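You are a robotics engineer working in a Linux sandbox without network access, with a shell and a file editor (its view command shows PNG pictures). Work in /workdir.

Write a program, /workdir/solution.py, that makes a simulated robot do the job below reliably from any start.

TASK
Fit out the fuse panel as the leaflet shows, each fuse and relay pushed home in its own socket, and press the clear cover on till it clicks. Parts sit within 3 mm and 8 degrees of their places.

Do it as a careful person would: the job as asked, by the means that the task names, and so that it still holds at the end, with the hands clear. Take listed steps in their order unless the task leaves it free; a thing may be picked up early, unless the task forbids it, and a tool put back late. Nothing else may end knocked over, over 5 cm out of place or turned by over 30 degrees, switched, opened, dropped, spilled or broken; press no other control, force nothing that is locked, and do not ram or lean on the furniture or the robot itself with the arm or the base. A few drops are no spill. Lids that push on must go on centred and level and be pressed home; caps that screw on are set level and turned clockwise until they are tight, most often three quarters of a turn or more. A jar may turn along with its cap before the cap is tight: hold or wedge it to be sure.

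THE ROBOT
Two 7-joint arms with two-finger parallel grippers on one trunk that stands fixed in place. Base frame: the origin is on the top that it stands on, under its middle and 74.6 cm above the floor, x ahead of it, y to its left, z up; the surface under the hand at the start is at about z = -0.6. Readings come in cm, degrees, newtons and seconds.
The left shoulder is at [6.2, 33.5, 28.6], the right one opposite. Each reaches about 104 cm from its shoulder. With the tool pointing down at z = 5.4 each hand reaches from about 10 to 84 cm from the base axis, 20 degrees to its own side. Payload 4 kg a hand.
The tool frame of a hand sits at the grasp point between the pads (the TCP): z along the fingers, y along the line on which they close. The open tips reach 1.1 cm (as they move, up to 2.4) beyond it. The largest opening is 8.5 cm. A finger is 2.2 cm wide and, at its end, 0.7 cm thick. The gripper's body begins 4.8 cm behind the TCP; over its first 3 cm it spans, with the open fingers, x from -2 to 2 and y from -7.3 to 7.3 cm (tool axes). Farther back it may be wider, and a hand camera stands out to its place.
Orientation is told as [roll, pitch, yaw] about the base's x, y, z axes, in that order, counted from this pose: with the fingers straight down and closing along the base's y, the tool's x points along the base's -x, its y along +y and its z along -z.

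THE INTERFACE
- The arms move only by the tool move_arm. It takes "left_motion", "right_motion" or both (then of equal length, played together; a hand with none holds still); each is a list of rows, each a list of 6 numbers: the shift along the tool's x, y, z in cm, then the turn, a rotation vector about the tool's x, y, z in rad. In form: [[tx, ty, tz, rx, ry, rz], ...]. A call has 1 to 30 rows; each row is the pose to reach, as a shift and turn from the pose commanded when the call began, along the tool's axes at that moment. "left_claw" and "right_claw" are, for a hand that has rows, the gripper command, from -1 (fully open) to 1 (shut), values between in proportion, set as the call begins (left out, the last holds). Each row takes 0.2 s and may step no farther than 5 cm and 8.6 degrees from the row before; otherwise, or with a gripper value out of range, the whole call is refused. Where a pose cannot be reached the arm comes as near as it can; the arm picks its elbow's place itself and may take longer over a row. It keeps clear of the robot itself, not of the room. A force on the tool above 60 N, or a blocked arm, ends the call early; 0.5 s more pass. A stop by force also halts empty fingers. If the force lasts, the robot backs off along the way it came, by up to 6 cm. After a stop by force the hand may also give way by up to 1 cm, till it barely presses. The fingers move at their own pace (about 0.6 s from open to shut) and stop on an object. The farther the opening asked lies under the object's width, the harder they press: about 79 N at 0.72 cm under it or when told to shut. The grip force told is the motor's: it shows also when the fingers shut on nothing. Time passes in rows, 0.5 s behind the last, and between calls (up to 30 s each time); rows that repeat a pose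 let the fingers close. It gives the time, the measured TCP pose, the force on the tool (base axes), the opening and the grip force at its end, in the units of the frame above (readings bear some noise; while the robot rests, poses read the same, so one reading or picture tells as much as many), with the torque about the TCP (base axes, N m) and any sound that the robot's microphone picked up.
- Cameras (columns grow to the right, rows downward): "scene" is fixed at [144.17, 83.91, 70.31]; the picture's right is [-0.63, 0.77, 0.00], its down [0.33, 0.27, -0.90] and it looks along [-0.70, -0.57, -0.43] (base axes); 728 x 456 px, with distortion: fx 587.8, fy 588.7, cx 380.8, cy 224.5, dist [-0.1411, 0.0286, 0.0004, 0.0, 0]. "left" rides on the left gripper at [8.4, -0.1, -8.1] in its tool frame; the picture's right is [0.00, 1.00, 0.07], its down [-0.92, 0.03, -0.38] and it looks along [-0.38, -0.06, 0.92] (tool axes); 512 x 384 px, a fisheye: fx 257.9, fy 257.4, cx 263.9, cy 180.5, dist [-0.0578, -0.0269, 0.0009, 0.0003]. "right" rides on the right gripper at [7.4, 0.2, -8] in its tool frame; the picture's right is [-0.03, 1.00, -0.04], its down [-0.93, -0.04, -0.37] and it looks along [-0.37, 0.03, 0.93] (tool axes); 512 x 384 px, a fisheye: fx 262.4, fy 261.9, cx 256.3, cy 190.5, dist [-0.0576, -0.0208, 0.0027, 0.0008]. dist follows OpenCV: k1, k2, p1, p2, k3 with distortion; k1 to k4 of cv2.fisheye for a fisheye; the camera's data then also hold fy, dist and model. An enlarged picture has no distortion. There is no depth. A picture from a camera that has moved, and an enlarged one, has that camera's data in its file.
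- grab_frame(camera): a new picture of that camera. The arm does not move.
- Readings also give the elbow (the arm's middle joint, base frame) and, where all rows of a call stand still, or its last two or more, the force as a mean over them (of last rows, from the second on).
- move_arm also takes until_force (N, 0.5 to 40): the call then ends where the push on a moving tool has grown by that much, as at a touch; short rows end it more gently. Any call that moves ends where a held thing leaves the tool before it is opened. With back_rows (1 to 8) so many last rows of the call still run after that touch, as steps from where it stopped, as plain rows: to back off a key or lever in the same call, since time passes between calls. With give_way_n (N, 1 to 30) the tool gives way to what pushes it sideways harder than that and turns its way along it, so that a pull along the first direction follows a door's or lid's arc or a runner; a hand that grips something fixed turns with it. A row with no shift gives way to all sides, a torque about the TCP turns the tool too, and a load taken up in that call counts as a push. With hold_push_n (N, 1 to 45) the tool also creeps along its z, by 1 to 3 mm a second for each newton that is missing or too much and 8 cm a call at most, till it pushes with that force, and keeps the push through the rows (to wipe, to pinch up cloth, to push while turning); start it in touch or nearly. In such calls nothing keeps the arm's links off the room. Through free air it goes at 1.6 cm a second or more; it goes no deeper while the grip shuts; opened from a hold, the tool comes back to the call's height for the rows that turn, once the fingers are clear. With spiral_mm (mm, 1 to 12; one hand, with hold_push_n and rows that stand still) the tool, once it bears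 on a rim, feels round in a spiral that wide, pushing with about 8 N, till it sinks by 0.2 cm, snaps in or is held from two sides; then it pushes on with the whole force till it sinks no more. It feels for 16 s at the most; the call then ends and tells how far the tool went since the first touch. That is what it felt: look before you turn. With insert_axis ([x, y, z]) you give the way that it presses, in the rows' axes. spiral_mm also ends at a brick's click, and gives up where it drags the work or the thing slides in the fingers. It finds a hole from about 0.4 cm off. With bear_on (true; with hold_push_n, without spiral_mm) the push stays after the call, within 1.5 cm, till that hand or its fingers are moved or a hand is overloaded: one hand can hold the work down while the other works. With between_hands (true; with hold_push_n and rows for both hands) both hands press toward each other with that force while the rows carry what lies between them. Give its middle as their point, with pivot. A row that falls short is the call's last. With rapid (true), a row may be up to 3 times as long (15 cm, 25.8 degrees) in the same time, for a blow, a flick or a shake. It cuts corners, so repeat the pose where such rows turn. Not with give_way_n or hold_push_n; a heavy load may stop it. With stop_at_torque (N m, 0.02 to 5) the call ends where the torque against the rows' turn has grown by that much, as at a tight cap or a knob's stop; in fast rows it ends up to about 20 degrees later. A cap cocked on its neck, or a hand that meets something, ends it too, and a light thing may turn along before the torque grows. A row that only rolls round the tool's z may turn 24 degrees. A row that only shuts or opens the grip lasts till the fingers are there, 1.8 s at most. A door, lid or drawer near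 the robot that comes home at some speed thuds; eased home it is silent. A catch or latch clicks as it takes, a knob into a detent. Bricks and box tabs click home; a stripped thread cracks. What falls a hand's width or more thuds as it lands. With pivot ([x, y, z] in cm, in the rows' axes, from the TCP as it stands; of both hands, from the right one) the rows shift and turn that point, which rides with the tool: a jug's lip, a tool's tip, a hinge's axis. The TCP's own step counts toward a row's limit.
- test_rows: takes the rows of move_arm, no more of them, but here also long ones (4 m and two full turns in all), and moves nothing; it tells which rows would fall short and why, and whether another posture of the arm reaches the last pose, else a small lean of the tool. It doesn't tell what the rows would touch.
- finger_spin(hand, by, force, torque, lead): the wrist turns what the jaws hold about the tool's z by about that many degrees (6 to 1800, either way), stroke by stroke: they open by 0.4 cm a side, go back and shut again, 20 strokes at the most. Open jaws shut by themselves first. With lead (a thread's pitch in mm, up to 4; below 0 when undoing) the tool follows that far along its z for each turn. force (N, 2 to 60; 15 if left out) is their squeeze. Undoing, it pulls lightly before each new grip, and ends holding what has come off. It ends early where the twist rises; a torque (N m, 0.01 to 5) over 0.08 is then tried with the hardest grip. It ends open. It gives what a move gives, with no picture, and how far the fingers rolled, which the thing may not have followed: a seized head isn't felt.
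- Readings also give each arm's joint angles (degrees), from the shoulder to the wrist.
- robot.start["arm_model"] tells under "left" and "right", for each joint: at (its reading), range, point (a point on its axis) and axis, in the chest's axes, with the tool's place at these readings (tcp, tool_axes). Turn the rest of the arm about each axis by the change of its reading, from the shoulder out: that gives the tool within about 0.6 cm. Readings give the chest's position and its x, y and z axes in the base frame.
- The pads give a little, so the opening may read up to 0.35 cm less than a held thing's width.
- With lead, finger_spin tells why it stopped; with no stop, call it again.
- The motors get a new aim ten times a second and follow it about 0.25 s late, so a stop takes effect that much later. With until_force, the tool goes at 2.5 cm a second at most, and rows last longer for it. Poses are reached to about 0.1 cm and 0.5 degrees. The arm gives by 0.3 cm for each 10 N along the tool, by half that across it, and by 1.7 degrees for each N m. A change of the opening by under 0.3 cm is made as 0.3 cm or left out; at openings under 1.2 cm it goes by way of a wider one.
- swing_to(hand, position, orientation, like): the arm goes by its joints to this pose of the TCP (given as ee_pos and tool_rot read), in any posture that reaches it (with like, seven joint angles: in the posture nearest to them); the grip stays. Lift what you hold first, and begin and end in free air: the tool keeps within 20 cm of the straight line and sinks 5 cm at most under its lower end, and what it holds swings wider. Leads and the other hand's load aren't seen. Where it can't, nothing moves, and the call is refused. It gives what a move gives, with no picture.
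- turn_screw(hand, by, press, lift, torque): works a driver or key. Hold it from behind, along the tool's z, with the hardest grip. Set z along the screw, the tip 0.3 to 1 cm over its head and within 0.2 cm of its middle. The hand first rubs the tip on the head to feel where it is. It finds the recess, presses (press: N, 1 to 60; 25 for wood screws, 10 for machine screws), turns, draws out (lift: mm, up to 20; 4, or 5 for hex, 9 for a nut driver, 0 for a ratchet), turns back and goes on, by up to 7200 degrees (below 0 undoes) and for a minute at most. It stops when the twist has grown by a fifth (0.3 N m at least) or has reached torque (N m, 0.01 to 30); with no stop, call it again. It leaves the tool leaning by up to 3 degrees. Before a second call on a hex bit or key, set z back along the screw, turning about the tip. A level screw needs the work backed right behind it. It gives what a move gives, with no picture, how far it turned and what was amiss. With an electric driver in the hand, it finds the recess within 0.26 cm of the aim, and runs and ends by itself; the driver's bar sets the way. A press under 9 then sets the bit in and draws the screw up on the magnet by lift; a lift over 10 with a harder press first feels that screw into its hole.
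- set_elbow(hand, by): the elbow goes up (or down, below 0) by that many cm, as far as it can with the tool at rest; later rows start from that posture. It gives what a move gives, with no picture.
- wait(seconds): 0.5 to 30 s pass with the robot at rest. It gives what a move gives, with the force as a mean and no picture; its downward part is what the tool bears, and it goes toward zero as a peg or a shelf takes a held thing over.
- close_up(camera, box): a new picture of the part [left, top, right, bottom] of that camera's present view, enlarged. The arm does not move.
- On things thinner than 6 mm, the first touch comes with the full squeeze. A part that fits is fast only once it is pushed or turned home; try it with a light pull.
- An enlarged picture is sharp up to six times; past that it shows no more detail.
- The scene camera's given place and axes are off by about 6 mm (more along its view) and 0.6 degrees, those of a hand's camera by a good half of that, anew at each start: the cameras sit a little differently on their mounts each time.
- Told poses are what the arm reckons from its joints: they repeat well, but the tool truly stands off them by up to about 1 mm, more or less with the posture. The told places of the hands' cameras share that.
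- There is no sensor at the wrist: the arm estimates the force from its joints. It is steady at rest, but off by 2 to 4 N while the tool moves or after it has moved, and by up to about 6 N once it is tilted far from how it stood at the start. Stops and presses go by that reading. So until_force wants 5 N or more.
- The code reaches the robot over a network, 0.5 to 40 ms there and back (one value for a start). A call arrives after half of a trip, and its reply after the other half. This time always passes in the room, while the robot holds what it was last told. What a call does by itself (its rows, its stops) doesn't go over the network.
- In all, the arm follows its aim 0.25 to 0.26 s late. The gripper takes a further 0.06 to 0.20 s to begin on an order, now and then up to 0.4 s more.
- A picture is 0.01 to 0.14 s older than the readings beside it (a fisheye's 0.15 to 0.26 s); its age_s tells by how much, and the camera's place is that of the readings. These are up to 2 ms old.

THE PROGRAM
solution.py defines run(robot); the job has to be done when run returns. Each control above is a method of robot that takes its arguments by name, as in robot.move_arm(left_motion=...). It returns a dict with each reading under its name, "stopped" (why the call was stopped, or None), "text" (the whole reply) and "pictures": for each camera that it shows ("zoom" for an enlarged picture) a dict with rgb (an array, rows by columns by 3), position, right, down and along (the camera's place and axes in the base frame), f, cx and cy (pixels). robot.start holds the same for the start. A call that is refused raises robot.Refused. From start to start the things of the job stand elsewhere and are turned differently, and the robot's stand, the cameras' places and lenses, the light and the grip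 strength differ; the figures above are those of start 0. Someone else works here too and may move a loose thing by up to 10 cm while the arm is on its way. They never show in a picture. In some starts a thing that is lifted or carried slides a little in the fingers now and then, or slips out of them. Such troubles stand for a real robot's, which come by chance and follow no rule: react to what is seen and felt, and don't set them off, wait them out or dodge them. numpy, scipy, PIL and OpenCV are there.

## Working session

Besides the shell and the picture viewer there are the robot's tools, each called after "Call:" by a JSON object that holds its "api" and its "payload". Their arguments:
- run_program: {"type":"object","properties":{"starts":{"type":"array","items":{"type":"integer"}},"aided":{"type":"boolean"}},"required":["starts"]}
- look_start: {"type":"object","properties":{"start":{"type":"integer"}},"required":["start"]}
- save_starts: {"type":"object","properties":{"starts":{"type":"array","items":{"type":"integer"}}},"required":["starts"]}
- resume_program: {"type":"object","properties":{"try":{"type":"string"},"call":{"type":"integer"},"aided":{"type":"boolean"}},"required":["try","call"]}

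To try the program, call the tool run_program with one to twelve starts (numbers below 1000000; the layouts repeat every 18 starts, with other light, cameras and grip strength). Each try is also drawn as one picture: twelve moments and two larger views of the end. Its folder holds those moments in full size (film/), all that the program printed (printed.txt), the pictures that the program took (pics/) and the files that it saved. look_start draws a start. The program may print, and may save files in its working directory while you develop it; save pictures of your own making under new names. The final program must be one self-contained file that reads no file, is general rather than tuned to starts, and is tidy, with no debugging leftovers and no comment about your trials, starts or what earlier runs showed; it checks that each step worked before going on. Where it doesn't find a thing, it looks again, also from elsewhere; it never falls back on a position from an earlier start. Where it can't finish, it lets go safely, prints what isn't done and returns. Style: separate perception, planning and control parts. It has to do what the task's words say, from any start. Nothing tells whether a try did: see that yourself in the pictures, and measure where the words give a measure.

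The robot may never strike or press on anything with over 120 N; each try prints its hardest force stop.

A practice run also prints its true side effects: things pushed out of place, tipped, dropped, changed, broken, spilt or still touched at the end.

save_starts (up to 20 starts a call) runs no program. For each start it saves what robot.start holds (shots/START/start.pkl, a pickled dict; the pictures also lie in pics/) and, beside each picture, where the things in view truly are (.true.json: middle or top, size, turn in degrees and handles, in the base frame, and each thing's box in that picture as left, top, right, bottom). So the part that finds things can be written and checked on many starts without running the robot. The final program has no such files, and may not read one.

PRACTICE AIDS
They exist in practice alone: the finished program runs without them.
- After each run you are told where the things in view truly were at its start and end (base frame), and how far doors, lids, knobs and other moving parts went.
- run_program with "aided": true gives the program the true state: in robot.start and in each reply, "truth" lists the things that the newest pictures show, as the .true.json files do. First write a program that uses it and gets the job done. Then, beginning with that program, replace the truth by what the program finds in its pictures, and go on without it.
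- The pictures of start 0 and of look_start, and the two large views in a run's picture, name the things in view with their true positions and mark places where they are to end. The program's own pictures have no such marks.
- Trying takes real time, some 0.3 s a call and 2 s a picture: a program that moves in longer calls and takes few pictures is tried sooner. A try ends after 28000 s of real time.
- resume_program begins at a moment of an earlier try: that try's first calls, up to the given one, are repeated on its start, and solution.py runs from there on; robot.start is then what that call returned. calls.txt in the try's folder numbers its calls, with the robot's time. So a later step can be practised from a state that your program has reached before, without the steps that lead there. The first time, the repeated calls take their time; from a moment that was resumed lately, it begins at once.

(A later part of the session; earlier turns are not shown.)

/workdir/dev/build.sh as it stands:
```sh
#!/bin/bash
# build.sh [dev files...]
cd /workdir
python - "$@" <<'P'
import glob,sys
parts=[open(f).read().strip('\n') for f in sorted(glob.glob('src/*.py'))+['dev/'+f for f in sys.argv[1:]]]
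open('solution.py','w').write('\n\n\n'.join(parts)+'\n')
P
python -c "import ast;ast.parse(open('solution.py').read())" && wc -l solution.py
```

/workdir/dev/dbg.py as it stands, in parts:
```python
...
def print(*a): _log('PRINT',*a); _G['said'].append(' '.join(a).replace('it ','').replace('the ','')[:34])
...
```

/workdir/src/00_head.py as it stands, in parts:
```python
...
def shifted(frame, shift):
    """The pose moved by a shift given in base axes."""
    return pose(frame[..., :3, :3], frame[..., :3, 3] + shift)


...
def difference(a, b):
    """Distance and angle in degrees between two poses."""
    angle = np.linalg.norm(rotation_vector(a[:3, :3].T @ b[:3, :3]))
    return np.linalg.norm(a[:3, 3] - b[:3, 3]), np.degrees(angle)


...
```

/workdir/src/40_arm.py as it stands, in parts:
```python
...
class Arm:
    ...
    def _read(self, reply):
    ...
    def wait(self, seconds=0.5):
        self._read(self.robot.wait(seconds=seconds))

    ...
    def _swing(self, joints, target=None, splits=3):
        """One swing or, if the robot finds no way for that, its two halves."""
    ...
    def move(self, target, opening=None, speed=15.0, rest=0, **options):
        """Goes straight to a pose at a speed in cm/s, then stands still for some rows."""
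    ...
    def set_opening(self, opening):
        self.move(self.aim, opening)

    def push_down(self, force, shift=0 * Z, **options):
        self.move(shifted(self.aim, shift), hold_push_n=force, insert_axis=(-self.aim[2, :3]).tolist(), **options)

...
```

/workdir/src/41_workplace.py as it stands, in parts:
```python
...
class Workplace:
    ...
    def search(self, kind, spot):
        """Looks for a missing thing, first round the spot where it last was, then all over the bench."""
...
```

```bash
cd /workdir && cat src/00_head.py && cat src/30_kin.py src/31_views.py
```

```text
"""Fit out the fuse panel: the relays, the fuses by rising rating, then the clear cover.

Lengths are in cm, forces in N, angles in radians unless a name says degrees.
A pose is a 4 x 4 matrix in the robot's base frame.
"""
import collections
import functools
import itertools

import cv2
import numpy as np
from scipy import ndimage
from scipy.optimize import least_squares, linear_sum_assignment
from scipy.sparse import csr_matrix
from scipy.sparse.csgraph import dijkstra
from scipy.spatial.transform import Rotation

X, Y, Z = np.eye(3)
TOOL_DOWN = np.diag([-1.0, 1.0, -1.0])


class Trouble(Exception):
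    """A step did not work out; the message says what was seen or felt."""


# ======================================================================================
# Geometry
# ======================================================================================

def pose(axes=np.eye(3), position=(0.0, 0.0, 0.0)):
    axes, position = np.asarray(axes, float), np.asarray(position, float)
    out = np.zeros(np.broadcast_shapes(axes.shape[:-2], position.shape[:-1]) + (4, 4))
    out[..., :3, :3], out[..., :3, 3], out[..., 3, 3] = axes, position, 1.0
    return out


def inverse(frame):
    return np.linalg.inv(frame)


def shifted(frame, shift):
    """The pose moved by a shift given in base axes."""
    return pose(frame[..., :3, :3], frame[..., :3, 3] + shift)


def transform(frame, points):
    """Points (m, 3) of one or many frames, in the base frame: (..., m, 3)."""
    return np.asarray(points, float) @ np.swapaxes(frame[..., :3, :3], -1, -2) + frame[..., None, :3, 3]


def rotation(vectors):
    vectors = np.array(vectors, float)
    return Rotation.from_rotvec(vectors.reshape(-1, 3)).as_matrix().reshape(vectors.shape[:-1] + (3, 3))


def turn(axis, degrees):
    return rotation(np.multiply.outer(np.radians(degrees), axis))


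def rotation_vector(axes):
    return Rotation.from_matrix(axes).as_rotvec()


def difference(a, b):
    """Distance and angle in degrees between two poses."""
    angle = np.linalg.norm(rotation_vector(a[:3, :3].T @ b[:3, :3]))
    return np.linalg.norm(a[:3, 3] - b[:3, 3]), np.degrees(angle)


def norm(vectors):
    return np.linalg.norm(vectors, axis=-1)


def unit(vectors):
    return vectors / np.maximum(norm(vectors), 1e-9)[..., None]


def grid(*values):
    """All combinations of the values, one to a row."""
    return np.stack(np.meshgrid(*values, indexing="ij"), -1).reshape(-1, len(values)).astype(float)


def sheet(frame, xs, ys, z=0.0):
    """Points of a plane of the frame, laid out as a picture: rows by ys, columns by xs."""
    return transform(frame, grid(ys, xs, [z])[:, [1, 0, 2]]).reshape(len(ys), len(xs), 3)


class Box:
    """A box about a frame's origin, grown all round by a radius."""

    def __init__(self, frame, half, radius=0.0):
        self.frame, self.half, self.radius = frame, np.asarray(half, float), radius

    @classmethod
    def between(cls, frame, low, high, radius=0.0):
        low, high = np.asarray(low, float), np.asarray(high, float)
        return cls(frame @ pose(position=(low + high) / 2), np.abs(high - low) / 2, radius)

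    @classmethod
    def rod(cls, a, b, radius):
        a, b = np.asarray(a, float), np.asarray(b, float)
        axes = np.linalg.svd((b - a)[:, None])[0]
        return cls(pose(axes, (a + b) / 2), [norm(b - a) / 2, 0, 0], radius)

    def distance(self, points):
        over = np.abs((points - self.frame[:3, 3]) @ self.frame[:3, :3]) - self.half
        return norm(np.maximum(over, 0)) + np.minimum(over.max(-1), 0) - self.radius

    def grown(self, margin):
        return Box(self.frame, self.half, self.radius + margin)

    def surface(self, spacing):
        points = grid(*[np.linspace(-h, h, int(np.ceil(2 * h / spacing)) + 1) for h in self.half])
        return transform(self.frame, points[(np.abs(points) > self.half - 1e-6).any(1)])
# ======================================================================================
# Planning: the arms' kinematics and bulk
# ======================================================================================

def tool_pose(reading, side):
    axes = Rotation.from_euler("xyz", reading[f"{side}_tool_rot"], degrees=True).as_matrix() @ TOOL_DOWN
    return pose(axes, reading[f"{side}_ee_pos"])


def joint_turn(joint, angles):
    """With the arm straight up, its joints turn about z and y alternately."""
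    cos, sin = np.cos(angles), np.sin(angles)
    a, b, axis = (2, 0, 1) if joint % 2 else (0, 1, 2)
    out = np.zeros(np.shape(angles) + (3, 3))
    out[..., a, a], out[..., a, b], out[..., b, a], out[..., b, b], out[..., axis, axis] = cos, -sin, sin, cos, 1
    return out


class Kinematics:
    SWIVELS = np.radians([0, -15, 15, -30, 30, -50, 50, -70, 70])

    def __init__(self, start, side):
        model = start["arm_model"][side]
        chest = pose(np.array(start["chest axes"]).T, start["chest position"])
        tool = tool_pose(start, side)
        points = np.vstack([transform(chest, model["point"]), tool[:3, 3]])
        self.limits = np.radians(model["range"])
        self.root, self.shoulder = points[0], np.r_[points[0, :2], points[1, 2]]
        self.signs, self.links = np.ones(7), np.zeros((7, 3))
        axes = np.eye(3)
        for j, (axis, angle) in enumerate(zip(model["axis"], np.radians(model["at"]))):
            self.signs[j] = np.sign(chest[:3, :3] @ axis @ axes[:, 1 if j % 2 else 2])
            axes = axes @ joint_turn(j, self.signs[j] * angle)
            self.links[j] = (points[j + 1] - points[j]) @ axes
        self.tool_axes = axes.T @ tool[:3, :3]
        self.upper, self.fore, self.hand = self.links[1:, 2].reshape(3, 2).sum(1)

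    def forward(self, joints):
        """The tool's pose and the places of the seven joints."""
        axes, points = np.eye(3), [np.broadcast_to(self.root, joints.shape[:-1] + (3,))]
        for j in range(7):
            axes = axes @ joint_turn(j, self.signs[j] * joints[..., j])
            points.append(points[-1] + axes @ self.links[j])
        return pose(axes @ self.tool_axes, points[-1]), np.stack(points[:-1], -2)

    def _to_wrist(self, wrist, swivel, flip):
        """The first four joints of an arm without side offsets, its elbow swivelled from the top."""
        reach = wrist - self.shoulder
        length, along = norm(reach), unit(reach)
        up = unit(Z - along * along[..., 2:])
        out = up * np.cos(swivel)[:, None] + np.cross(along, up) * np.sin(swivel)[:, None]
        lift = np.arccos(np.clip((self.upper ** 2 + length ** 2 - self.fore ** 2) / (2 * self.upper * length), -1, 1))
        upper = along * np.cos(lift)[..., None] + out * np.sin(lift)[..., None]
        first = np.arctan2(flip * upper[..., 1], flip * upper[..., 0])
        second = flip * np.arccos(np.clip(upper[..., 2], -1, 1))
        fore = np.einsum("...i,...ij->...j", unit(reach - self.upper * upper), joint_turn(0, first) @ joint_turn(1, second))
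        return [first, second, np.arctan2(fore[..., 1], fore[..., 0]), np.arccos(np.clip(fore[..., 2], -1, 1))]

    def postures(self, tools):
        """For each tool pose, the joints of all ways to stand (..., 36, 7), and the strain of each."""
        swivel, flip = grid(self.SWIVELS, [1, -1]).T
        wrist = (tools[..., :3, 3] - self.hand * tools[..., :3, 2])[..., None, :] + np.zeros((len(flip), 3))
        aim = wrist
        for _ in range(2):
            angles = self._to_wrist(aim, swivel, flip)
            axes, reached = np.eye(3), self.root
            for j, angle in enumerate(angles):
                axes = axes @ joint_turn(j, angle)
                reached = reached + axes @ self.links[j]
            aim = aim + wrist - reached - axes @ self.links[4]
        rest = np.swapaxes(axes, -1, -2) @ (tools[..., None, :3, :3] @ self.tool_axes.T)
        joints = self.signs * np.concatenate([np.stack(angles + [
            np.arctan2(way * rest[..., 1, 2], way * rest[..., 0, 2]),
            way * np.arccos(np.clip(rest[..., 2, 2], -1, 1)),
            np.arctan2(way * rest[..., 2, 1], -way * rest[..., 2, 0])], -1) for way in (1, -1)], -2)
        spare = np.degrees(np.minimum(joints - self.limits[:, 0], self.limits[:, 1] - joints))
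        spare[..., 3] = np.minimum(spare[..., 3], np.degrees(joints[..., 3]) - 10)
        strain = (np.maximum(22 - spare, 0) ** 2).sum(-1) / 40 + 3 * np.tile(swivel, 2) ** 2
        strain = strain + (np.maximum(12 - np.degrees(np.abs(joints[..., [1, 5]])), 0) ** 2).sum(-1) / 40
        return joints, np.where(spare.min(-1) > 4, strain, np.inf)


def fingertip(opening):
    """How far the fingertips reach beyond the TCP."""
    return np.sqrt(5.7 ** 2 - (opening / 2 - 0.55) ** 2) - 3.28


@functools.cache
def gripper_skin(opening):
    """Points on the gripper in the tool's frame, each with the gap that it should keep: (n, 4)."""
    y, tip = opening / 2, fingertip(opening)
    finger = [((-1.1, y, tip - 3.8), (1.1, y + 0.68, tip), 0.4, 0.06),
              ((-0.75, y + 0.68, tip - 3.8), (0.75, y + 1.35, tip - 0.55), 0.5, 0.1),
              ((-1.4, y, tip - 5.3), (1.4, y + 3.1, tip - 3.85), 0.9, 0.3),
              ((-1.95, 1.0, -9.0), (1.95, 6.3 + 0.24 * y, tip - 6.0), 1.6, 0.3)]
    body = [((-5.2, -1.7, -12.2), (-3.0, 1.7, -8.3), 1.2, 0.6),
            ((6.6, -1.9, -11.8), (10.2, 1.9, -7.6), 1.3, 0.7),
            ((3.0, -1.5, -12.5), (6.6, 1.5, -10.0), 2.0, 0.7),
            ((3.0, -4.5, -16.5), (7.8, 4.5, -14.0), 2.0, 0.9)]
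    skin = [(0, 0, z, 4.8) for z in (-10.5, -13.0)]
    for boxes, mirrors in ((finger, (1, -1)), (body, (1,))):
        for (low, high, spacing, gap), mirror in itertools.product(boxes, mirrors):
            skin += [(px, mirror * py, pz, gap) for px, py, pz in Box.between(np.eye(4), low, high).surface(spacing)]
    return np.array(skin)


HAND_BALLS = np.array([(0, -1.7, 0.7, 2.4), (0, 1.7, 0.7, 2.4), (0, -3.4, -3, 3.0), (0, 3.4, -3, 3.0),
                       (0, -4.4, -7, 3.2), (0, 4.4, -7, 3.2), (-1, 0, -10.5, 4.9), (8.4, 0, -9.7, 3.3),
                       (5, -2.5, -15, 3.6), (5, 2.5, -15, 3.6)])


def as_balls(centres, radius=0.0):
    return np.concatenate([centres, np.broadcast_to(radius, centres.shape[:-1] + (1,))], -1)


def carried(tools, balls):
    """Balls (x, y, z, radius) that ride with the tool, in the base frame."""
    return as_balls(transform(tools, balls[:, :3]), balls[:, 3:])


def arm_rods(kinematics, joints):
    """Both ends and the radius of the upper arm, the forearm and the wrist, and the tool's pose."""
    tool, points = kinematics.forward(joints)
    shoulder, elbow, wrist = (points[..., j, :] for j in (1, 3, 5))
    flange = tool[..., :3, 3] - 16 * tool[..., :3, 2]
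    return [(0.6 * shoulder + 0.4 * elbow, elbow, 6.0), (elbow, wrist, 5.4), (wrist, flange, 4.8)], tool


def arm_balls(kinematics, joints, hand_balls=HAND_BALLS[:0]):
    rods, tool = arm_rods(kinematics, joints)
    balls = [as_balls(a + (b - a) * t, radius) for (a, b, radius), count in zip(rods, (5, 7, 5)) for t in np.linspace(0, 1, count)]
    return np.concatenate([np.stack(balls, -2), carried(tool, hand_balls)], -2)


def gaps(boxes, balls, enough=4.0):
    """The gap between each ball and the nearest box, as far as it is less than enough."""
    centres, radii = balls[..., :3], balls[..., 3]
    out = np.full(radii.shape, float(enough))
    if out.size:
        flat = centres.reshape(-1, 3)
        middle = (flat.min(0) + flat.max(0)) / 2
        spread = (norm(centres - middle) + radii).max() + enough
        for box in boxes:
            if box.distance(middle) < spread:
                out = np.minimum(out, box.distance(centres) - radii)
    return out


def travel_time(a, b):
    change = np.abs(a - b)
    return 2.4 * change.max(-1) + 0.3 * change.sum(-1)


def best_postures(kinematics, paths, costs, joints_now, boxes, is_free=lambda index: True):
    """Yields (cost, index, joints) for the tool paths (n, k, 4, 4) that the arm can follow, cheapest first."""
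    if not len(paths):
        return
    joints, strain = kinematics.postures(paths)
    totals = np.asarray(costs, float)[:, None] + strain.max(1)
    if joints_now is not None:
        totals += 0.4 * travel_time(joints[:, 0], joints_now)
    totals[np.abs(np.diff(joints, axis=1)).max((1, 3), initial=0) > np.radians(50)] = np.inf
    checked = np.zeros(len(paths), bool)
    while np.isfinite(totals.min()):
        index, way = np.unravel_index(totals.argmin(), totals.shape)
        if checked[index]:
            yield totals[index, way], index, joints[index, :, way]
            totals[index] = np.inf
        elif is_free(index):
            ways = np.flatnonzero(np.isfinite(totals[index]))
            gap = gaps(boxes, arm_balls(kinematics, joints[index][:, ways])).min((0, 2))
            totals[index, ways] += np.where(gap > 1.2, 4 - gap, np.inf)
            checked[index] = True
        else:
            totals[index] = np.inf


def joint_line(a, b, step=np.radians(2.0)):
    return np.linspace(a, b, int(np.abs(b - a).max() / step) + 2)


def plan_route(kinematics, first, last, boxes, hand_balls):
    """Postures that lead from first to last by free, straight joint moves, or None."""
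    ends = arm_balls(kinematics, np.array([first, last]), hand_balls)
    end_gaps = gaps(boxes, ends)

    def is_free(a, b):
        balls = arm_balls(kinematics, joint_line(a, b), hand_balls)
        from_ends = norm(balls[:, None, :, :3] - ends[..., :3])
        wanted = np.minimum((end_gaps - 0.5 + 0.1 * from_ends).min(1), 3.0)
        return (gaps(boxes, balls) >= wanted).all()

    if is_free(first, last):
        return [last]
    random = np.random.default_rng(0)
    for scatter in (0.2, 0.45, 0.8):
        nodes = first + np.clip(random.uniform(-0.3, 1.3, (300, 1)), 0, 1) * (last - first)
        raised = np.sign(nodes[:, 1:2]) * [0, -0.8, 0, 0, 0, 0, 0] + [0, 0, 0, -0.5, 0, 0, 0]
        nodes += (random.normal(size=nodes.shape) + raised) * scatter * random.uniform(0.3, 1.5, (300, 1))
        nodes = np.clip(nodes, kinematics.limits[:, 0] + 0.2, kinematics.limits[:, 1] - 0.2)
        nodes = np.vstack([first, last, nodes[gaps(boxes, arm_balls(kinematics, nodes, hand_balls)).min(1) > 3.5][:40]])
        times, passed = travel_time(nodes[:, None], nodes) + 1.0, set()
        times[0, 1] = times[1, 0] = 0
        for _ in range(120):
            total, previous = dijkstra(times, indices=1, return_predecessors=True)
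            if not np.isfinite(total[0]):
                break
            route = [0]
            while route[-1] != 1:
                route.append(previous[route[-1]])
            for a, b in zip(route, route[1:]):
                if (a, b) not in passed and not is_free(nodes[a], nodes[b]):
                    times[a, b] = times[b, a] = 0
                    break
                passed.add((a, b))
            else:
                return list(nodes[route[1:]])
    return None


def swing_stages(kinematics, first, last):
    """Splits a joint move until the tool neither strays nor sinks farther than a swing allows."""
    line = joint_line(first, last)
    places = kinematics.forward(line)[0][:, :3, 3]
    stray = norm(places - np.linspace(places[0], places[-1], len(line))).max()
    if stray < 16 and places[:, 2].min() > min(places[0, 2], places[-1, 2]) - 3.5:
        return [last]
    middle = (first + last) / 2
    return swing_stages(kinematics, first, middle) + swing_stages(kinematics, middle, last)
# ======================================================================================
# Planning: where to look from
# ======================================================================================

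SIGHT_AXES = turn(Y, -10)       # its z is the middle of what the hand camera sees past the fingers


def leaning(leans_deg, count=8):
    """Directions that lean from straight up by these angles, all round."""
    lean, azimuth = np.radians(grid(leans_deg, np.arange(count) * 360 / count)).T
    directions = np.c_[np.sin(lean) * np.cos(azimuth), np.sin(lean) * np.sin(azimuth), np.cos(lean)]
    return np.unique(directions.round(6) + 0.0, axis=0)


def view_poses(camera_place, target, wanted_side, distances, leans_deg=(0, 12, 24, 36, 46)):
    """Tool poses that put the target before the camera, and what each costs for its wrong side or distance."""
    sides = np.vstack([wanted_side, leaning(leans_deg)])
    side_index, roll, distance = grid(range(len(sides)), range(0, 360, 45), distances).T
    sides = sides[side_index.astype(int)]
    across = unit(np.cross(Y, -sides))
    axes = np.stack([across, np.cross(-sides, across), -sides], -1) @ turn(Z, roll) @ SIGHT_AXES.T
    tools = pose(axes, target + sides * distance[:, None] - axes @ camera_place)
    off_side = np.degrees(np.arccos(np.clip(sides @ wanted_side, -1, 1)))
    return tools, 0.25 * off_side + 0.3 * np.abs(distance - distances[0])


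def in_sight(eyes, targets, boxes, spare=1.0):
    """Whether the lines from the eyes to the targets pass the boxes."""
    points = eyes + np.multiply.outer(np.linspace(0.05, 0.9, 14), targets - eyes)
    return gaps(boxes, as_balls(points), spare + 1).min(0) > spare


def survey_poses(camera_place, panel):
    """Tool poses that look down on the bench round the panel, from before the leaflet."""
    spots = transform(panel.frame, grid(range(-36, 37, 12), (-16, -2, 12), [-3]))
    tools = np.vstack([view_poses(camera_place, spot, Z, [45], (18, 32))[0][::3] for spot in spots])
    eyes = transform(inverse(panel.frame) @ tools, [camera_place])[:, 0]
    return tools[eyes[:, 1] < 22]


def covered(tools, camera_place, cells):
    """Which cells of the bench the wide views from each tool pose show well."""
    rays = cells - transform(tools, [camera_place])
    local = rays @ (tools[..., :3, :3] @ SIGHT_AXES)
    inside = (np.abs(local[..., :2]) < local[..., 2:] * [0.4, 0.72]).all(-1)
    return inside & (norm(rays) < 62) & (unit(rays)[..., 2] < -0.7)
```

```bash
cd /workdir && cat dev/lg.sh dev/notes.sh; cat dev/dbg.py | head -80; ls runs/018_start7 | head; dev/notes.sh 018_start7 | cut -c1-150 | head -70
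```

```text
#!/bin/bash
# lg.sh run from to
awk -v a=$2 -v b=$3 '/^[0-9]/{n=$1} n>=a && n<=b' /workdir/runs/$1/log.txt | sed "s/move_arm/mv/; s/'position': \[[^]]*\], //; s/'like': \[[^]]*\]//; s/left_//g; s/'//g; s/{} //; s/ \[\]$//; s/, / /g" | cut -c1-${4:-260}
#!/bin/bash
# notes.sh run [from to]
awk -v a=${2:-0} -v b=${3:-99999} '/^[0-9]/{n=$1} /^##/ && n>=a && n<=b {print n,$0}' /workdir/runs/$1/log.txt | sed 's/## //; s/  */ /g; s/\[ /[/g; s/ \]/]/g' | cut -c1-${4:-125}
_run=run; _G={'said':[]}; LIMIT=2600
def _log(*a):
    r=_G['r']; r.log.write('## '+' '.join(str(x) for x in a)+'\n'); r.log.flush()
def _true(thing,F):
    T=_G['r'].truth
    if not T or thing.kind=='cover': return ''
    c=transform(F,[[0,0,-thing.stroke/2]])[0]; t=min(T,key=lambda t:norm(c-t['centre']))
    return f"vs {t['name'].split()[0]} d{((t['centre']-c)@F[:3,:3]).round(2)} tilt {np.degrees(np.arccos(np.clip(F[2,2],-1,1))):.0f}/{t['tilt']}"
def _keep(tag,**d):
    d['views']=[pack(v) for v in d['views']]; p=_G['p'].panel; d['panel']=(p.centre,p.yaw,p.scale); d['truth']=_G['r'].truth
    d['known']=[(t.kind,t.hue,t.frame,t in _G['p'].loose) for t in (*_G['p'].loose,*_G['p'].placed.values())]; d['joints']=[(a.side,a.joints) for a in _G['p'].arms]
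    if 'thing' in d: d['thing']=(d['thing'].kind,d['thing'].hue,d['thing'].frame)
    pickle.dump(d,open(f"v{_G['r'].n:04d}_{tag}.pkl",'wb'))
def _wrap(cls,name,after):
    f=getattr(cls,name)
    def g(self,*a,**k):
        r=f(self,*a,**k); after(self,r,*a); return r
    setattr(cls,name,g)
def _spy(name):
    f=globals()[name]
    def g(*a,**k):
        r=f(*a,**k); _G['fit']=(r,a); return r
    globals()[name]=g
_spy('best_fit'); _spy('fit_in_hand')
def _noting(name,tag):
    f=getattr(Fitter,name)
    def g(self,*a):
        thing=a[0] if tag=='look' else self.held; ref=thing.frame if tag=='look' else self.arm.tool@inverse(self.grip); _G['fit']=None
        try: return f(self,*a)
        finally:
            if _G['fit']:
                (q,F),args=_G['fit']; F=min(both_ways_round(F),key=lambda w:difference(w,ref)[1]); D=inverse(ref)@F
                _log(tag,thing.kind,f'q{q:.2f} dtip{(transform(D,[thing.tip*Z])[0]-thing.tip*Z).round(2)} rot{np.degrees(rotation_vector(D[:3,:3])).round(1)}',_true(thing,F))
                _keep(tag,thing=thing,views=args[0],F=F,ref=ref,tool=self.arm.tool)
    setattr(Fitter,name,g)
_noting('_look_again','look'); _noting('_check_grip','hand')
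_wrap(Workplace,'__init__',lambda s,r,*a:_G.update(p=s))
_wrap(Workplace,'inspect',lambda s,r,t,*a:(_log('inspect',t.kind,f'q{t.quality:.2f}',len(r),t.centre.round(1),_true(t,t.frame),round(t.horn_evidence,2)),_keep('inspect',thing=t,views=r,F=t.frame)))
_ft=find_things
def find_things(views,kinds,panel,solids,on_panel=False,region=None):
    r=_ft(views,kinds,panel,solids,on_panel,region)
    if not on_panel: _keep('survey',views=views,kinds=kinds,region=region and region.frame[:3,3])
    if len(kinds)==1: _log('found',[(t.centre.round(1).tolist(),round(float(t.quality),2)) for t in r])
    return r
def _stock(s,r):
    _log('stock',len(s.loose),s.panel.centre.round(2),round(np.degrees(s.panel.yaw),2),round(s.panel.scale,3),round(s.panel.bench,2),' '.join(s.labels).replace(' A',''))
    p=s.panel; pickle.dump(dict(panel=(p.centre,p.yaw,p.scale),labels=s.labels,racks=[(b.frame,b.half) for b in s.fixtures[len(p.boxes()):-1]],loose=[(t.kind,t.hue,t.frame,t.quality) for t in s.loose]),open('stock.pkl','wb'))
    if len(s.loose)!=17: _G['said'].append(f'STOCK {len(s.loose)}')
_wrap(Workplace,'take_stock',_stock)
_wrap(Fitter,'insert',lambda s,r,i,t:_log('inserted',i,s.place.placed[i].kind,s.place.placed[i].tip_in(s.place.panel.socket(i))[2].round(2)))
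_wrap(Arm,'_read',lambda s,r,*a:_G.update(F=_G.get('F',[])[-3:]+[s.force[2]]))
_wrap(Arm,'press',lambda s,r,*a:_log('press',round(r,2),max(_G['F']),s.snapped))
_wrap(Fitter,'plan',lambda s,r,t,*k:_log('plan',t.kind,t.centre.round(1),*((r.arm.side,'insert' if r.inserting else 'relocate','xyz'[abs(r.grip[:3,1]).argmax()],f'tilt {np.degrees(np.arccos(min(1,-(t.frame@r.grip)[2,2]))):.0f} skew {difference(r.skew,np.eye(4))[1]:.0f} cost {r.cost:.0f}') if r else ('NONE',))))
_print=print
def print(*a): _log('PRINT',*a); _G['said'].append(' '.join(a).replace('it ','').replace('the ','')[:34])
def run(robot):
    import time,traceback; np.set_printoptions(suppress=True)
    _G['r']=r=Recorder(robot)
    try: _run(r)
    except TimeoutError: print('TIMEOUT')
    except Exception: _print(traceback.format_exc()[-600:])
    _print(f'sim {r.time:.0f} cpu {time.process_time():.0f} refused {r.refusals}','; '.join(f'{k} x{v}' for k,v in collections.Counter(_G['said']).items())[:420])
calls.txt
film
film.png
log.txt
pics
printed.txt
solution.py
stock.pkl
v0057_survey.pkl
v0066_inspect.pkl
64 inspect 40 A q0.74 3 [38.8 -6.3 -0.3] vs forty d[-0.06 -0.06 0.02] tilt 100/99 0.0
70 inspect horn q0.72 2 [50.2 -15.9 0.2] vs horn d[0.01 -0.03 0.04] tilt 90/90 0.38
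76 inspect pump q0.70 2 [75.1 -20.3 0.2] vs pump d[0.01 -0.05 -0.01] tilt 90/90 -0.42
76 stock 17 [52.36 -0.65 2.26] 175.6 0.936 -0.93 50 20 30 60 40 20 30 40 20 50 30 60 pump fan horn fan cover
76 plan pump [75.1 -20.3 0.2] left relocate z tilt 55 skew 0 cost 24
80 look pump q0.76 dtip[-0. -0.01 -0.03] rot[-1.1 0. 0.] vs pump d[0.01 -0.08 0.02] tilt 90/90
85 hand pump q0.80 dtip[-0.01 -0.01 -0.02] rot[0.1 0.1 -0.1] vs pump d[-0.04 -0.09 0.11] tilt 90/90
92 plan pump [54.9 19.8 0.4] left insert x tilt 55 skew 0 cost 16
95 look pump q0.69 dtip[-0. 0. 0.02] rot[0. -0.9 0.] vs pump d[0.07 0.02 0.03] tilt 90/90
100 hand pump q0.91 dtip[0. -0.02 0.07] rot[0. 0.1 0.1] vs pump d[0.1 0.08 -0.05] tilt 90/90
106 hand pump q0.83 dtip[0.03 -0. -0.03] rot[-0.2 -0. 0.] vs pump d[-0.08 -0.04 -0.05] tilt 0/0
111 inserted 12 pump -0.55
125 press -0.03 29.1 True
126 plan fan [69.6 -6.3 0.2] left relocate y tilt 15 skew 0 cost 6
128 look fan q0.73 dtip[0. -0.01 -0.02] rot[-0.3 -0. 0.] vs fan d[0.01 0.04 0.03] tilt 90/90
134 PRINT fan: the fingers did not close on it
143 inspect fan q0.05 3 [70.7 -9.4 0.2] vs fan d[0.01 7.44 -6.28] tilt 90/90 0.0
150 found [([79.0, -4.2, 0.2], 0.62)]
150 found []
150 plan fan [79. -4.2 0.2] left relocate y tilt 35 skew 0 cost 7
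155 look fan q0.74 dtip[-0. -0. -0.05] rot[0.2 0. -0.] vs fan d[0.01 0.12 0.06] tilt 90/90
160 hand fan q0.83 dtip[0. -0. 0.02] rot[-0.2 0. 0.1] vs fan d[-0. 0.02 0.04] tilt 90/90
169 plan fan [54.9 19.8 0.2] left insert y tilt 50 skew 0 cost 17
172 look fan q0.70 dtip[0. 0.02 0.08] rot[0.1 -0. -0.] vs fan d[0.01 -0.02 -0.01] tilt 90/90
177 hand fan q0.85 dtip[0. -0.01 0.] rot[0.3 0. -0.1] vs fan d[-0.04 0.01 -0.02] tilt 90/90
183 hand fan q0.84 dtip[0. -0. -0.] rot[0.2 -0. -0.1] vs fan d[0.01 0.05 -0.09] tilt 0/0
188 inserted 13 fan -0.62
201 press -0.03 30.5 True
202 plan fan [63.8 -17. 0.2] left relocate y tilt 15 skew 0 cost 7
205 look fan q0.67 dtip[0. -0.03 0.08] rot[0.2 -0. 0.] vs fan d[0.01 0.06 -0.02] tilt 90/90
210 hand fan q0.88 dtip[-0.05 -0. -0.04] rot[0. 0.3 0.] vs fan d[0.04 0.09 -0.01] tilt 90/90
216 plan fan [58.6 19.5 0.2] left insert y tilt 50 skew 0 cost 16
219 look fan q0.70 dtip[0. 0.02 0.] rot[0.2 -0. -0.] vs fan d[0.01 -0.08 0.04] tilt 90/90
224 hand fan q0.86 dtip[-0.01 0.01 0.07] rot[0.5 0. -0.1] vs fan d[0.01 -0.04 -0.06] tilt 90/90
230 hand fan q0.83 dtip[-0. 0.02 0.] rot[-0.1 0.1 0.1] vs fan d[0.01 -0.01 -0.05] tilt 0/0
235 inserted 15 fan -0.61
247 press 0.06 23.6 True
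248 plan horn [50.2 -15.9 0.2] left relocate y tilt 0 skew 0 cost 3
250 look horn q0.65 dtip[0. -0.05 0.04] rot[-0.2 0. -0.] vs horn d[0.01 0.02 -0.01] tilt 90/90
255 hand horn q0.91 dtip[0.02 0.02 0.03] rot[0.1 -0.1 -0.] vs horn d[0.01 0. -0.07] tilt 90/90
261 plan horn [54.9 19.8 0.2] left insert y tilt 50 skew 0 cost 15
263 look horn q0.70 dtip[0. 0.03 -0.03] rot[0.1 -0. -0.] vs horn d[0.01 -0.06 -0.04] tilt 90/90
268 hand horn q0.84 dtip[0.01 0.02 -0.01] rot[0.4 -0.2 -0.1] vs horn d[-0.02 -0.05 -0.05] tilt 90/90
274 hand horn q0.84 dtip[-0. -0.01 0.] rot[0.3 0.2 -0.2] vs horn d[0.02 0.04 -0.04] tilt 0/1
279 inserted 14 horn -0.63
292 press -0.02 29.6 True
293 plan 20 A [52.2 12.3 -0.5] left relocate y tilt 0 skew 0 cost 7
296 look 20 A q0.69 dtip[-0. 0.05 0.05] rot[0.1 0. -0.] vs twenty d[0.01 0. 0.05] tilt 90/90
301 hand 20 A q0.85 dtip[-0. -0.02 0.] rot[-0.1 -0.1 0.] vs twenty d[-0.01 -0. -0.01] tilt 90/90
307 plan 20 A [51.4 23.8 -0.5] left insert y tilt 50 skew 0 cost 19
309 look 20 A q0.76 dtip[0. 0.04 -0.02] rot[0.2 -0. -0.] vs twenty d[0.01 0. 0.04] tilt 90/90
314 hand 20 A q0.93 dtip[0. 0.01 0.] rot[0. -0. -0.] vs twenty d[0.04 -0.05 0.02] tilt 90/90
320 hand 20 A q0.93 dtip[-0. -0.03 -0.01] rot[-0.1 0. 0.] vs twenty d[-0.01 0.01 -0.07] tilt 0/0
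325 inserted 1 20 A -0.74
334 press -0.78 2.1 False
335 PRINT 20 A: it does not stand in its socket
340 found [([63.4, 13.2, -0.5], 0.69), ([38.7, -6.3, -0.5], 0.46)]
340 found [([54.5, 3.7, 2.7], 0.76)]
350 inspect 20 A q0.76 3 [54.5 3.7 2.7] vs twenty d[-0.07 -0.02 0.01] tilt 91/90 0.0
350 plan 20 A [54.5 3.7 2.7] left relocate y tilt 1 skew 0 cost 5
354 look 20 A q0.67 dtip[0. 0.02 0.02] rot[0.1 0.1 -0.] vs twenty d[-0.07 -0.04 -0.01] tilt 91/90
359 hand 20 A q0.88 dtip[0.02 -0.01 0.02] rot[0.1 -0.1 -0.] vs twenty d[-0.01 -0.05 -0.01] tilt 91/90
365 plan 20 A [54.6 16.1 -0.5] left insert y tilt 50 skew 0 cost 20
368 look 20 A q0.78 dtip[0. 0.06 -0.05] rot[-0.2 -0. -0.] vs twenty d[0.01 -0.09 -0.05] tilt 90/90
373 hand 20 A q0.89 dtip[-0.01 0.04 0.08] rot[0. -0. -0.] vs twenty d[0.02 -0.07 -0.05] tilt 90/90
377 hand 20 A q0.92 dtip[-0.01 -0.07 0.01] rot[-0.3 0. 0.] vs twenty d[-0.04 0.02 -0.05] tilt 0/1
382 inserted 1 20 A -0.7
390 press -0.5 0.6 False
391 PRINT 20 A: it does not stand in its socket
396 found [([63.4, 13.2, -0.5], 0.69), ([38.7, -6.3, -0.5], 0.47)]
```

```bash
cd /workdir && cat src/13_shape.py | sed -n 1,130p
```

```text
# ======================================================================================
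# Perception: the pose of a thing of known shape, from its edges in one or more views
# ======================================================================================

def spread(low, high, spacing):
    count = max(int(round((high - low) / spacing)), 1)
    return low + (high - low) * (np.arange(count) + 0.5) / count


def box_edges(centre, half, spacing):
    """Samples of a box's edges: point, direction and the normals of the two faces, (n, 4, 3)."""
    edges = []
    for (along, a, b), way_a, way_b in itertools.product(((X, Y, Z), (Y, Z, X), (Z, X, Y)), (1, -1), (1, -1)):
        corner = centre + (way_a * a + way_b * b) * half
        reach = 0.92 * along @ half
        edges += [(corner + along * t, along, way_a * a, way_b * b) for t in spread(-reach, reach, spacing)]
    return np.array(edges)


class Thing:
    """Something to be fitted. Its frame is at the middle of the body that the fingers take, z up as fitted."""

    def __init__(self, kind, half, rounding, hue=0.0):
        self.kind, self.half, self.rounding, self.hue = kind, half, rounding, hue
        self.is_fuse = kind in FUSES
        self.frame, self.quality, self.horn_evidence = None, 0.0, 0.0
        self.faces = np.array([((normal + np.roll(np.abs(normal), 1) * a + np.roll(np.abs(normal), 2) * b) * half, normal)
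                               for normal in np.vstack([np.eye(3), -np.eye(3)]) for a, b in grid(*[[-0.6, 0.6]] * 2)])
        self.coarse_edges, self.edges = (np.vstack([box_edges(0 * Z, half - rounding, spacing), self.other_edges(spacing)])
                                         for spacing in (0.5, 0.2))

    @property
    def centre(self):
        return self.frame[:3, 3]

    def seat(self, socket, depth):
        """The pose in which the thing has entered a socket by a depth; at its full stroke it is home."""
        return socket @ pose(position=(-self.tip - depth) * Z)

    def tip_in(self, socket):
        """Where the lower end is, in a socket's frame."""
        return transform(inverse(socket) @ self.frame, [self.tip * Z])[0]

    def skin(self):
        """Points on the surface, in the thing's frame."""
        return np.vstack([box.surface(self.radius / 6) for box in self.boxes(np.eye(4))])

    def hidden(self, points, eyes):
        """Whether the body stands between points and eyes, all in the thing's frame."""
        rays = eyes - points + 1e-9
        a, b = (-self.half - points) / rays, (self.half - points) / rays
        return np.maximum(np.minimum(a, b).max(-1), 0) < np.maximum(a, b).min(-1)

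    def edge_weights(self, edges, eyes):
        """1 for an edge on the outline, less for one between two faces in view, 0 for a hidden one."""
        rays = eyes - edges[:, 0]
        facing = ((rays * edges[:, 2]).sum(-1) > 0).astype(int) + ((rays * edges[:, 3]).sum(-1) > 0)
        weights = np.array([0.0, 1.0, 0.4])[facing]
        pin = ~edges[:, 2].any(1)
        weights[..., pin] = ~self.hidden(edges[pin, 0], eyes)
        return weights


class Part(Thing):
    """A fuse or relay; x runs across its flat pins."""
    radius, cell = 3.0, 0.13

    def __init__(self, kind, scale, hue):
        if kind in FUSES:
            half, pins, pin_half, pin_length = (0.45, 1.46, 1.075), grid([0], [-0.815, 0.815]), 0.41, 1.27
        else:
            half, pins, pin_half, pin_length = (1.2, 1.4, 1.25), grid([-0.71, 0.71], [-0.75, 0.75]), 0.32, 1.11
        half = np.multiply(half, scale)
        self.pins, self.pin_half, self.stroke = pins * scale, pin_half * scale, pin_length * scale
        self.tip = -half[2] - self.stroke
        self.pin_spots = np.array([(x, y, z) for x, y in self.pins for z in spread(self.tip, -half[2], 0.4)])
        self.rests = [pose(turn(Y, -90), half[0] * Z), pose(turn(X, 90), half[1] * Z)][:1 if kind in FUSES else 2]
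        super().__init__(kind, half, 0.12 if kind in FUSES else 0.16, hue)

    def other_edges(self, spacing):
        edges = []
        for x, y in self.pins:
            edges += [((x, y + way * self.pin_half, z), Z, 0 * Z, 0 * Z)
                      for way in (1, -1) for z in spread(self.tip + 0.15, -self.half[2] - 0.05, spacing)]
            edges += [((x, y + t, self.tip), Y, 0 * Z, 0 * Z) for t in spread(-0.2, 0.2, spacing)]
        return np.array(edges)

    def boxes(self, frame):
        reach = np.abs(self.pins).max(0) + [0.05, self.pin_half]
        return [Box(frame, self.half), Box.between(frame, (*-reach, self.tip), (*reach, 0))]


class Cover(Thing):
    """The clear cover. Its body is the handle, which runs along y."""
    radius, cell = 13.5, 0.2

    def __init__(self, scale):
        half, self.shell = np.multiply((0.69, 3.0, 0.85), scale), np.multiply((7.32, 10.12, 1.95), scale)
        self.tip, self.stroke = -half[2] - 2 * self.shell[2], LEDGE_DEPTH * scale
        self.pin_spots = np.zeros((0, 3))
        self.rests = [pose(position=-self.tip * Z)]
        super().__init__("cover", half, 0.3)

    def other_edges(self, spacing):
        return box_edges((self.tip + self.shell[2]) * Z, self.shell, 3 * spacing)

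    def boxes(self, frame):
        return [Box(frame, self.half), Box(frame @ pose(position=(self.tip + self.shell[2]) * Z), self.shell)]


def edge_channels(rgb):
    logs = np.log(rgb.astype(np.float32) + 30)
    mean = logs.mean(-1, keepdims=True)
    return 0.6 * mean + 1.6 * (logs - mean)


class Patch:
    """The picture of the surroundings of a point, square to the line of sight, in cells of one size."""

    def __init__(self, view, centre, cells, cell):
        self.centre, self.cell, self.eye = centre, cell, view.position
        self.distance = norm(centre - self.eye)
        along = unit(centre - self.eye)
        right = unit(np.cross(view.frame[:3, 1], along))
        self.axes = np.stack([right, np.cross(along, right), along], -1)
        steps = np.arange(-3 * cells - 1, 3 * cells + 2) * cell / 3
        rgb, shown = view.sample(view.rgb, sheet(pose(self.axes, centre), steps, steps))
        self.rgb = cv2.resize(rgb, (2 * cells + 1,) * 2, interpolation=cv2.INTER_AREA)
        self.shown = shown[1::3, 1::3]
```

```bash
cd /workdir && dev/lg.sh 018_start7 320 327 330; echo; dev/lg.sh 018_start7 378 383 330; echo; dev/lg.sh 018_start7 275 280 330; cat dev/rec.py
```

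```text
320 t=594.9 mv left -> [54.82 3.46 9.29] [-0.1 -40.1 -4.5] F[-1.8 -0.6 1.6] op 2.72 23.5 q[44 39 0 115 -74 -25 -140]
## hand 20 A q0.93 dtip[-0.   -0.03 -0.01] rot[-0.1  0.   0. ] vs twenty d[-0.01  0.01 -0.07] tilt 0/0
322 t=596.9 mv left {until_force: 10} -> [54.85 3.47 5.9] [0.0 -40.1 -4.5] F[-2.0 1.1 0.3] op 2.72 23.2 q[42 44 -3 115 -65 -29 -149]
323 t=614.2 mv left {hold_push_n: 9 spiral_mm: 4} -> [54.63 3.54 4.9] [-1.1 -41.3 -4.3] F[-0.5 -10.1 7.3] op 2.72 22.9 q[40 46 -6 117 -58 -33 -155] [the left tool went since the first touch: [-0.15 0.08 -0.55]]
324 t=615.5 mv left {claw: 0.26} -> [54.62 3.54 4.89] [-1.2 -41.4 -4.0] F[-2.4 -0.4 1.4] op 3.12 0.0 q[40 46 -6 117 -58 -33 -155]
325 t=617.2 mv left -> [54.69 4.33 13.36] [-0.3 -40.6 -4.3] F[-1.8 -0.3 0.6] op 3.12 0.1 q[44 33 1 116 -84 -24 -128]
## inserted 1 20 A -0.74
326 t=620.3 swing_to left -> [54.77 -13.07 15.57] [-2.2 -35.4 -58.5] F[0.0 -0.2 2.9] op 3.12 0.0 q[38 39 1 92 -44 22 -120]
327 t=623.3 swing_to left -> [56.93 3.29 15.64] [0.1 -0.2 -94.5] F[-2.1 0.6 2.1] op 3.12 0.0 q[31 45 2 67 -2 68 -114]

379 t=708.0 mv left {until_force: 10} -> [54.79 3.42 5.82] [-0.3 -39.8 -4.3] F[-2.5 0.1 2.1] op 2.72 23.4 q[42 44 -3 115 -65 -28 -148]
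380 t=725.3 mv left {hold_push_n: 9 spiral_mm: 4} -> [54.72 3.58 4.86] [-1.3 -40.8 -4.6] F[-5.5 -8.3 9.1] op 2.72 24.1 q[39 46 -6 117 -58 -32 -154] [the left tool went since the first touch: [-0.08 0.16 -0.57]]
381 t=726.7 mv left {claw: 0.26} -> [54.7 3.58 4.84] [-1.5 -40.8 -4.4] F[-2.6 -0.2 1.3] op 3.12 0.0 q[39 46 -7 117 -58 -32 -155]
382 t=728.2 mv left -> [54.94 4.26 13.3] [-0.7 -40.5 -4.5] F[-1.2 1.2 2.3] op 3.12 0.1 q[43 33 1 116 -83 -23 -129]
## inserted 1 20 A -0.7
383 t=731.2 swing_to left -> [54.94 -12.92 15.44] [-2.1 -35.1 -58.7] F[-1.3 -0.7 -0.5] op 3.12 0.1 q[38 39 2 91 -44 23 -120]

276 t=514.0 mv left {until_force: 10} -> [48.2 -4.62 6.04] [0.6 -40.1 -4.8] F[-2.4 1.3 1.1] op 2.6 24.0 q[62 45 5 111 -88 -29 -140]
277 t=531.3 mv left {hold_push_n: 9 spiral_mm: 4} -> [48.23 -4.55 5.18] [0.5 -40.9 -4.9] F[-11.5 -6.4 9.8] op 2.6 23.6 q[62 46 5 112 -84 -29 -145] [the left tool went since the first touch: [0.02 0.05 -0.47]]
278 t=532.7 mv left {claw: 0.29} -> [48.23 -4.55 5.19] [0.4 -40.9 -4.9] F[-2.3 -0.4 1.1] op 3.04 0.1 q[62 46 5 112 -83 -29 -145]
279 t=534.2 mv left -> [48.85 -3.79 13.67] [1.0 -41.0 -4.2] F[-1.9 0.2 0.6] op 3.0 0.1 q[59 35 2 110 -103 -32 -120]
## inserted 14 horn -0.63
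280 t=537.3 swing_to left -> [49.9 -4.66 16.03] [0.1 -0.1 85.3] F[0.9 0.4 -0.1] op 3.0 0.0 q[23 49 -38 68 -150 -72 -145]

import pickle, zlib
class Recorder:
    def __init__(self, robot):
        self.r=robot; self.start=robot.start; self.Refused=robot.Refused; self.n=0; self.log=open('log.txt','w'); self.truth=robot.start.get('truth'); self.time=0; self.refusals=0
    def __getattr__(self,name):
        def call(**kw):
            if self.time>LIMIT: raise TimeoutError
            try: rep=getattr(self.r,name)(**kw)
            except self.Refused as e:
                self.log.write(f'REFUSED {name} {e} { {k:(v if isinstance(v,str) else np.round(v,1).tolist()) for k,v in kw.items() if not k.endswith("motion")} }\n'); self.refusals+=1; raise
            self.n+=1; self.time=rep.get('time',self.time); self.last=rep
            if rep.get('truth'): self.truth=rep['truth']
            side=kw.get('hand') or ('left' if 'left_motion' in kw else 'right' if 'right_motion' in kw else None)
            if side:
                extra=[l for l in rep['text'].split('\n') if not l.startswith(('left_','right_','chest','time','left joints','right joints','stops so far'))]
                opt={k:(np.round(v,2).tolist() if not isinstance(v,str) else v) for k,v in kw.items() if not k.endswith('motion') and k not in('hand','orientation','insert_axis')}
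                self.log.write(f"{self.n} t={self.time} {name} {side} {opt} -> {rep[side+'_ee_pos']} {rep[side+'_tool_rot']} F{rep[side+'_force']} op {rep[side+'_opening']} {rep[side+'_finger_force']} q{np.round(rep[side+'_joint angles']).astype(int).tolist()} {extra}\n"); self.log.flush()
            return rep
        return call
def pack(v):
    d=dict(v.__dict__); d['rgb']=cv2.imencode('.jpg',v.rgb,[cv2.IMWRITE_JPEG_QUALITY,97,cv2.IMWRITE_JPEG_SAMPLING_FACTOR,cv2.IMWRITE_JPEG_SAMPLING_FACTOR_444])[1]; d['camera']=(v.camera.mount,dict(v.camera.palette.__dict__)); return d
```

```bash
cd /workdir && cat > dev/sp.py <<'E'
import re,glob,sys,numpy as np
rows=[]
for f in sorted(glob.glob('runs/%s/log.txt'%sys.argv[1])):
    L=open(f).read().split('\n'); prev=None
    for i,l in enumerate(L):
        m=re.match(r'(\d+) t=([\d.]+)',l)
        if not m: continue
        t=float(m.group(2)); p=np.array(eval(re.search(r'-> (\[[^]]*\])',l).group(1)))
        if 'spiral_mm' in l:
            w=re.search(r'first touch: (\[[^]]*\])',l); ins=next((x for x in L[i+1:i+6] if 'inserted' in x),'## - - -')
            F=eval(re.search(r'F(\[[^]]*\])',l).group(1))
            rows.append((f.split('/')[1][9:],m.group(1),round(t-prev[0],1),w and w.group(1),round(float(np.hypot(F[0],F[1]))),ins[12:]))
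        prev=(t,p)
print(len(rows),'long',sum(r[2]>15 for r in rows))
for r in rows:
    if r[2]<15 or 'cover' in r[-1]: print(*r)
E
python dev/sp.py '018_*' | head -70; cat dev/e7.py
```

```text
150 long 125
11 134 7.7 [0.0, 0.03, -0.34] 1 13 fan -0.48
11 730 5.1 [-0.04, 0.01, -0.11] 6 16 cover -0.44
12 410 8.8 [-0.09, -0.05, -0.38] 2 8 20 A -0.71
12 491 9.2 [0.09, -0.03, -0.28] 1 6 30 A -0.56
12 562 10.4 [-0.02, 0.2, -0.28] 2 4 40 A -0.64
12 748 9.7 [-0.13, 0.09, -0.29] 3 11 60 A -0.7
12 775 17.8 [0.02, 0.12, -0.02] 9 16 cover -0.56
13 210 7.5 [-0.18, -0.08, -0.24] 1 1 20 A -0.31
13 479 7.2 [-0.06, 0.0, -0.61] 0 8 20 A -0.6
13 562 9.3 [-0.11, 0.05, -0.61] 2 6 30 A -0.61
13 982 7.2 [0.06, 0.04, -0.15] 2 9 50 A -0.58
13 1023 10.4 [-0.01, -0.02, -0.24] 2 3 60 A -0.58
13 1064 9.9 [-0.1, -0.11, -0.42] 3 11 60 A -0.72
15 117 14.2 [0.02, 0.09, -0.36] 3 12 pump -0.55
15 329 10.8 [0.04, 0.02, -0.41] 3 14 horn -0.6
15 416 4.1 [-0.1, -0.03, -0.57] 3 5 20 A -0.64
15 611 6.2 [-0.15, 0.0, -0.6] 3 6 30 A -0.63
15 658 2.8 [-0.11, -0.07, -0.56] 2 10 30 A -0.62
15 743 10.4 [0.18, 0.0, -0.56] 3 7 40 A -0.72
15 950 17.8 [-0.16, 0.19, -0.02] 14 16 cover -0.59
2 245 12.1 [-0.19, -0.08, -0.46] 1 14 horn -0.55
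2 773 4.4 [-0.04, 0.01, -0.1] 2 16 cover -0.59
4 156 9.7 [-0.06, -0.08, -0.52] 2 15 fan -0.75
4 607 2.4 [-0.06, -0.03, -0.56] 3 9 50 A -0.58
4 633 3.0 [-0.01, -0.02, -0.56] 2 3 60 A -0.69
4 662 11.7 [-0.44, -0.27, -0.78] 1 11 60 A -0.74
6 886 17.5 [-0.12, 0.0, -0.15] 12 16 cover -0.56
7 824 14.7 [0.13, 0.09, -0.57] 1 4 40 A -0.71
def run(robot):
    a=Arm.__new__(Arm); a.robot=robot; a.side='left'; a.snapped=False; a._read(robot.start); a.aim=a.tool
    goal=pose(turn(Z,86.9)@TOOL_DOWN,[55.51,2.55,7.0]); aim=a.aim
    for k in range(14):
        aside=((goal-a.tool)[:3,3]+0.02*np.array(rep['left_force'] if k else [0,0,0]))*[1,1,0]
        new=shifted(aim,0.6*aside-0.2*Z); step=inverse(aim)@new
        rep=robot.move_arm(left_motion=[np.r_[step[:3,3],0,0,0].tolist()]); a._read(rep); aim=new
        print(k,(aim-goal)[:3,3].round(2),(a.tool-goal)[:3,3].round(2),rep['left_force'],rep['stopped'],[l[:90] for l in rep['text'].split('\n') if not l.startswith(('left','right','chest','time'))])
        if a.snapped or rep['left_force'][2]>46: break
    robot.move_arm(left_motion=[[0,0,-3,0,0,0]])
```

```bash
cd /workdir && cat > dev/e8.py <<'E'
def run(robot):
    np.set_printoptions(suppress=True)
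    a=Arm.__new__(Arm); a.robot=robot; a.side='left'; a.snapped=False; a._read(robot.start); a.aim=a.tool; t0=a.tool
    def say(s): print(s,(a.tool-t0)[:3,3].round(2),round(difference(a.tool,t0)[1],1),a.force,a.stopped,robot.wait(seconds=0.5)['time'])
    a.push_down(9,rest=2); say('push')
    a.wait(); say('wait')
    a.push_down(9,rest=2,spiral_mm=4); say('spiral')
    a.wait(); say('wait')
    t=a.tool
    try:
        a._swing(a.joints,t,0); say('swing')
    except Trouble as e: print(e)
    a.set_opening(3.14); say('open')
    a.move(shifted(a.aim,9*Z),speed=10); say('rise')
E
dev/build.sh e8.py
```

```text
2215 solution.py
```

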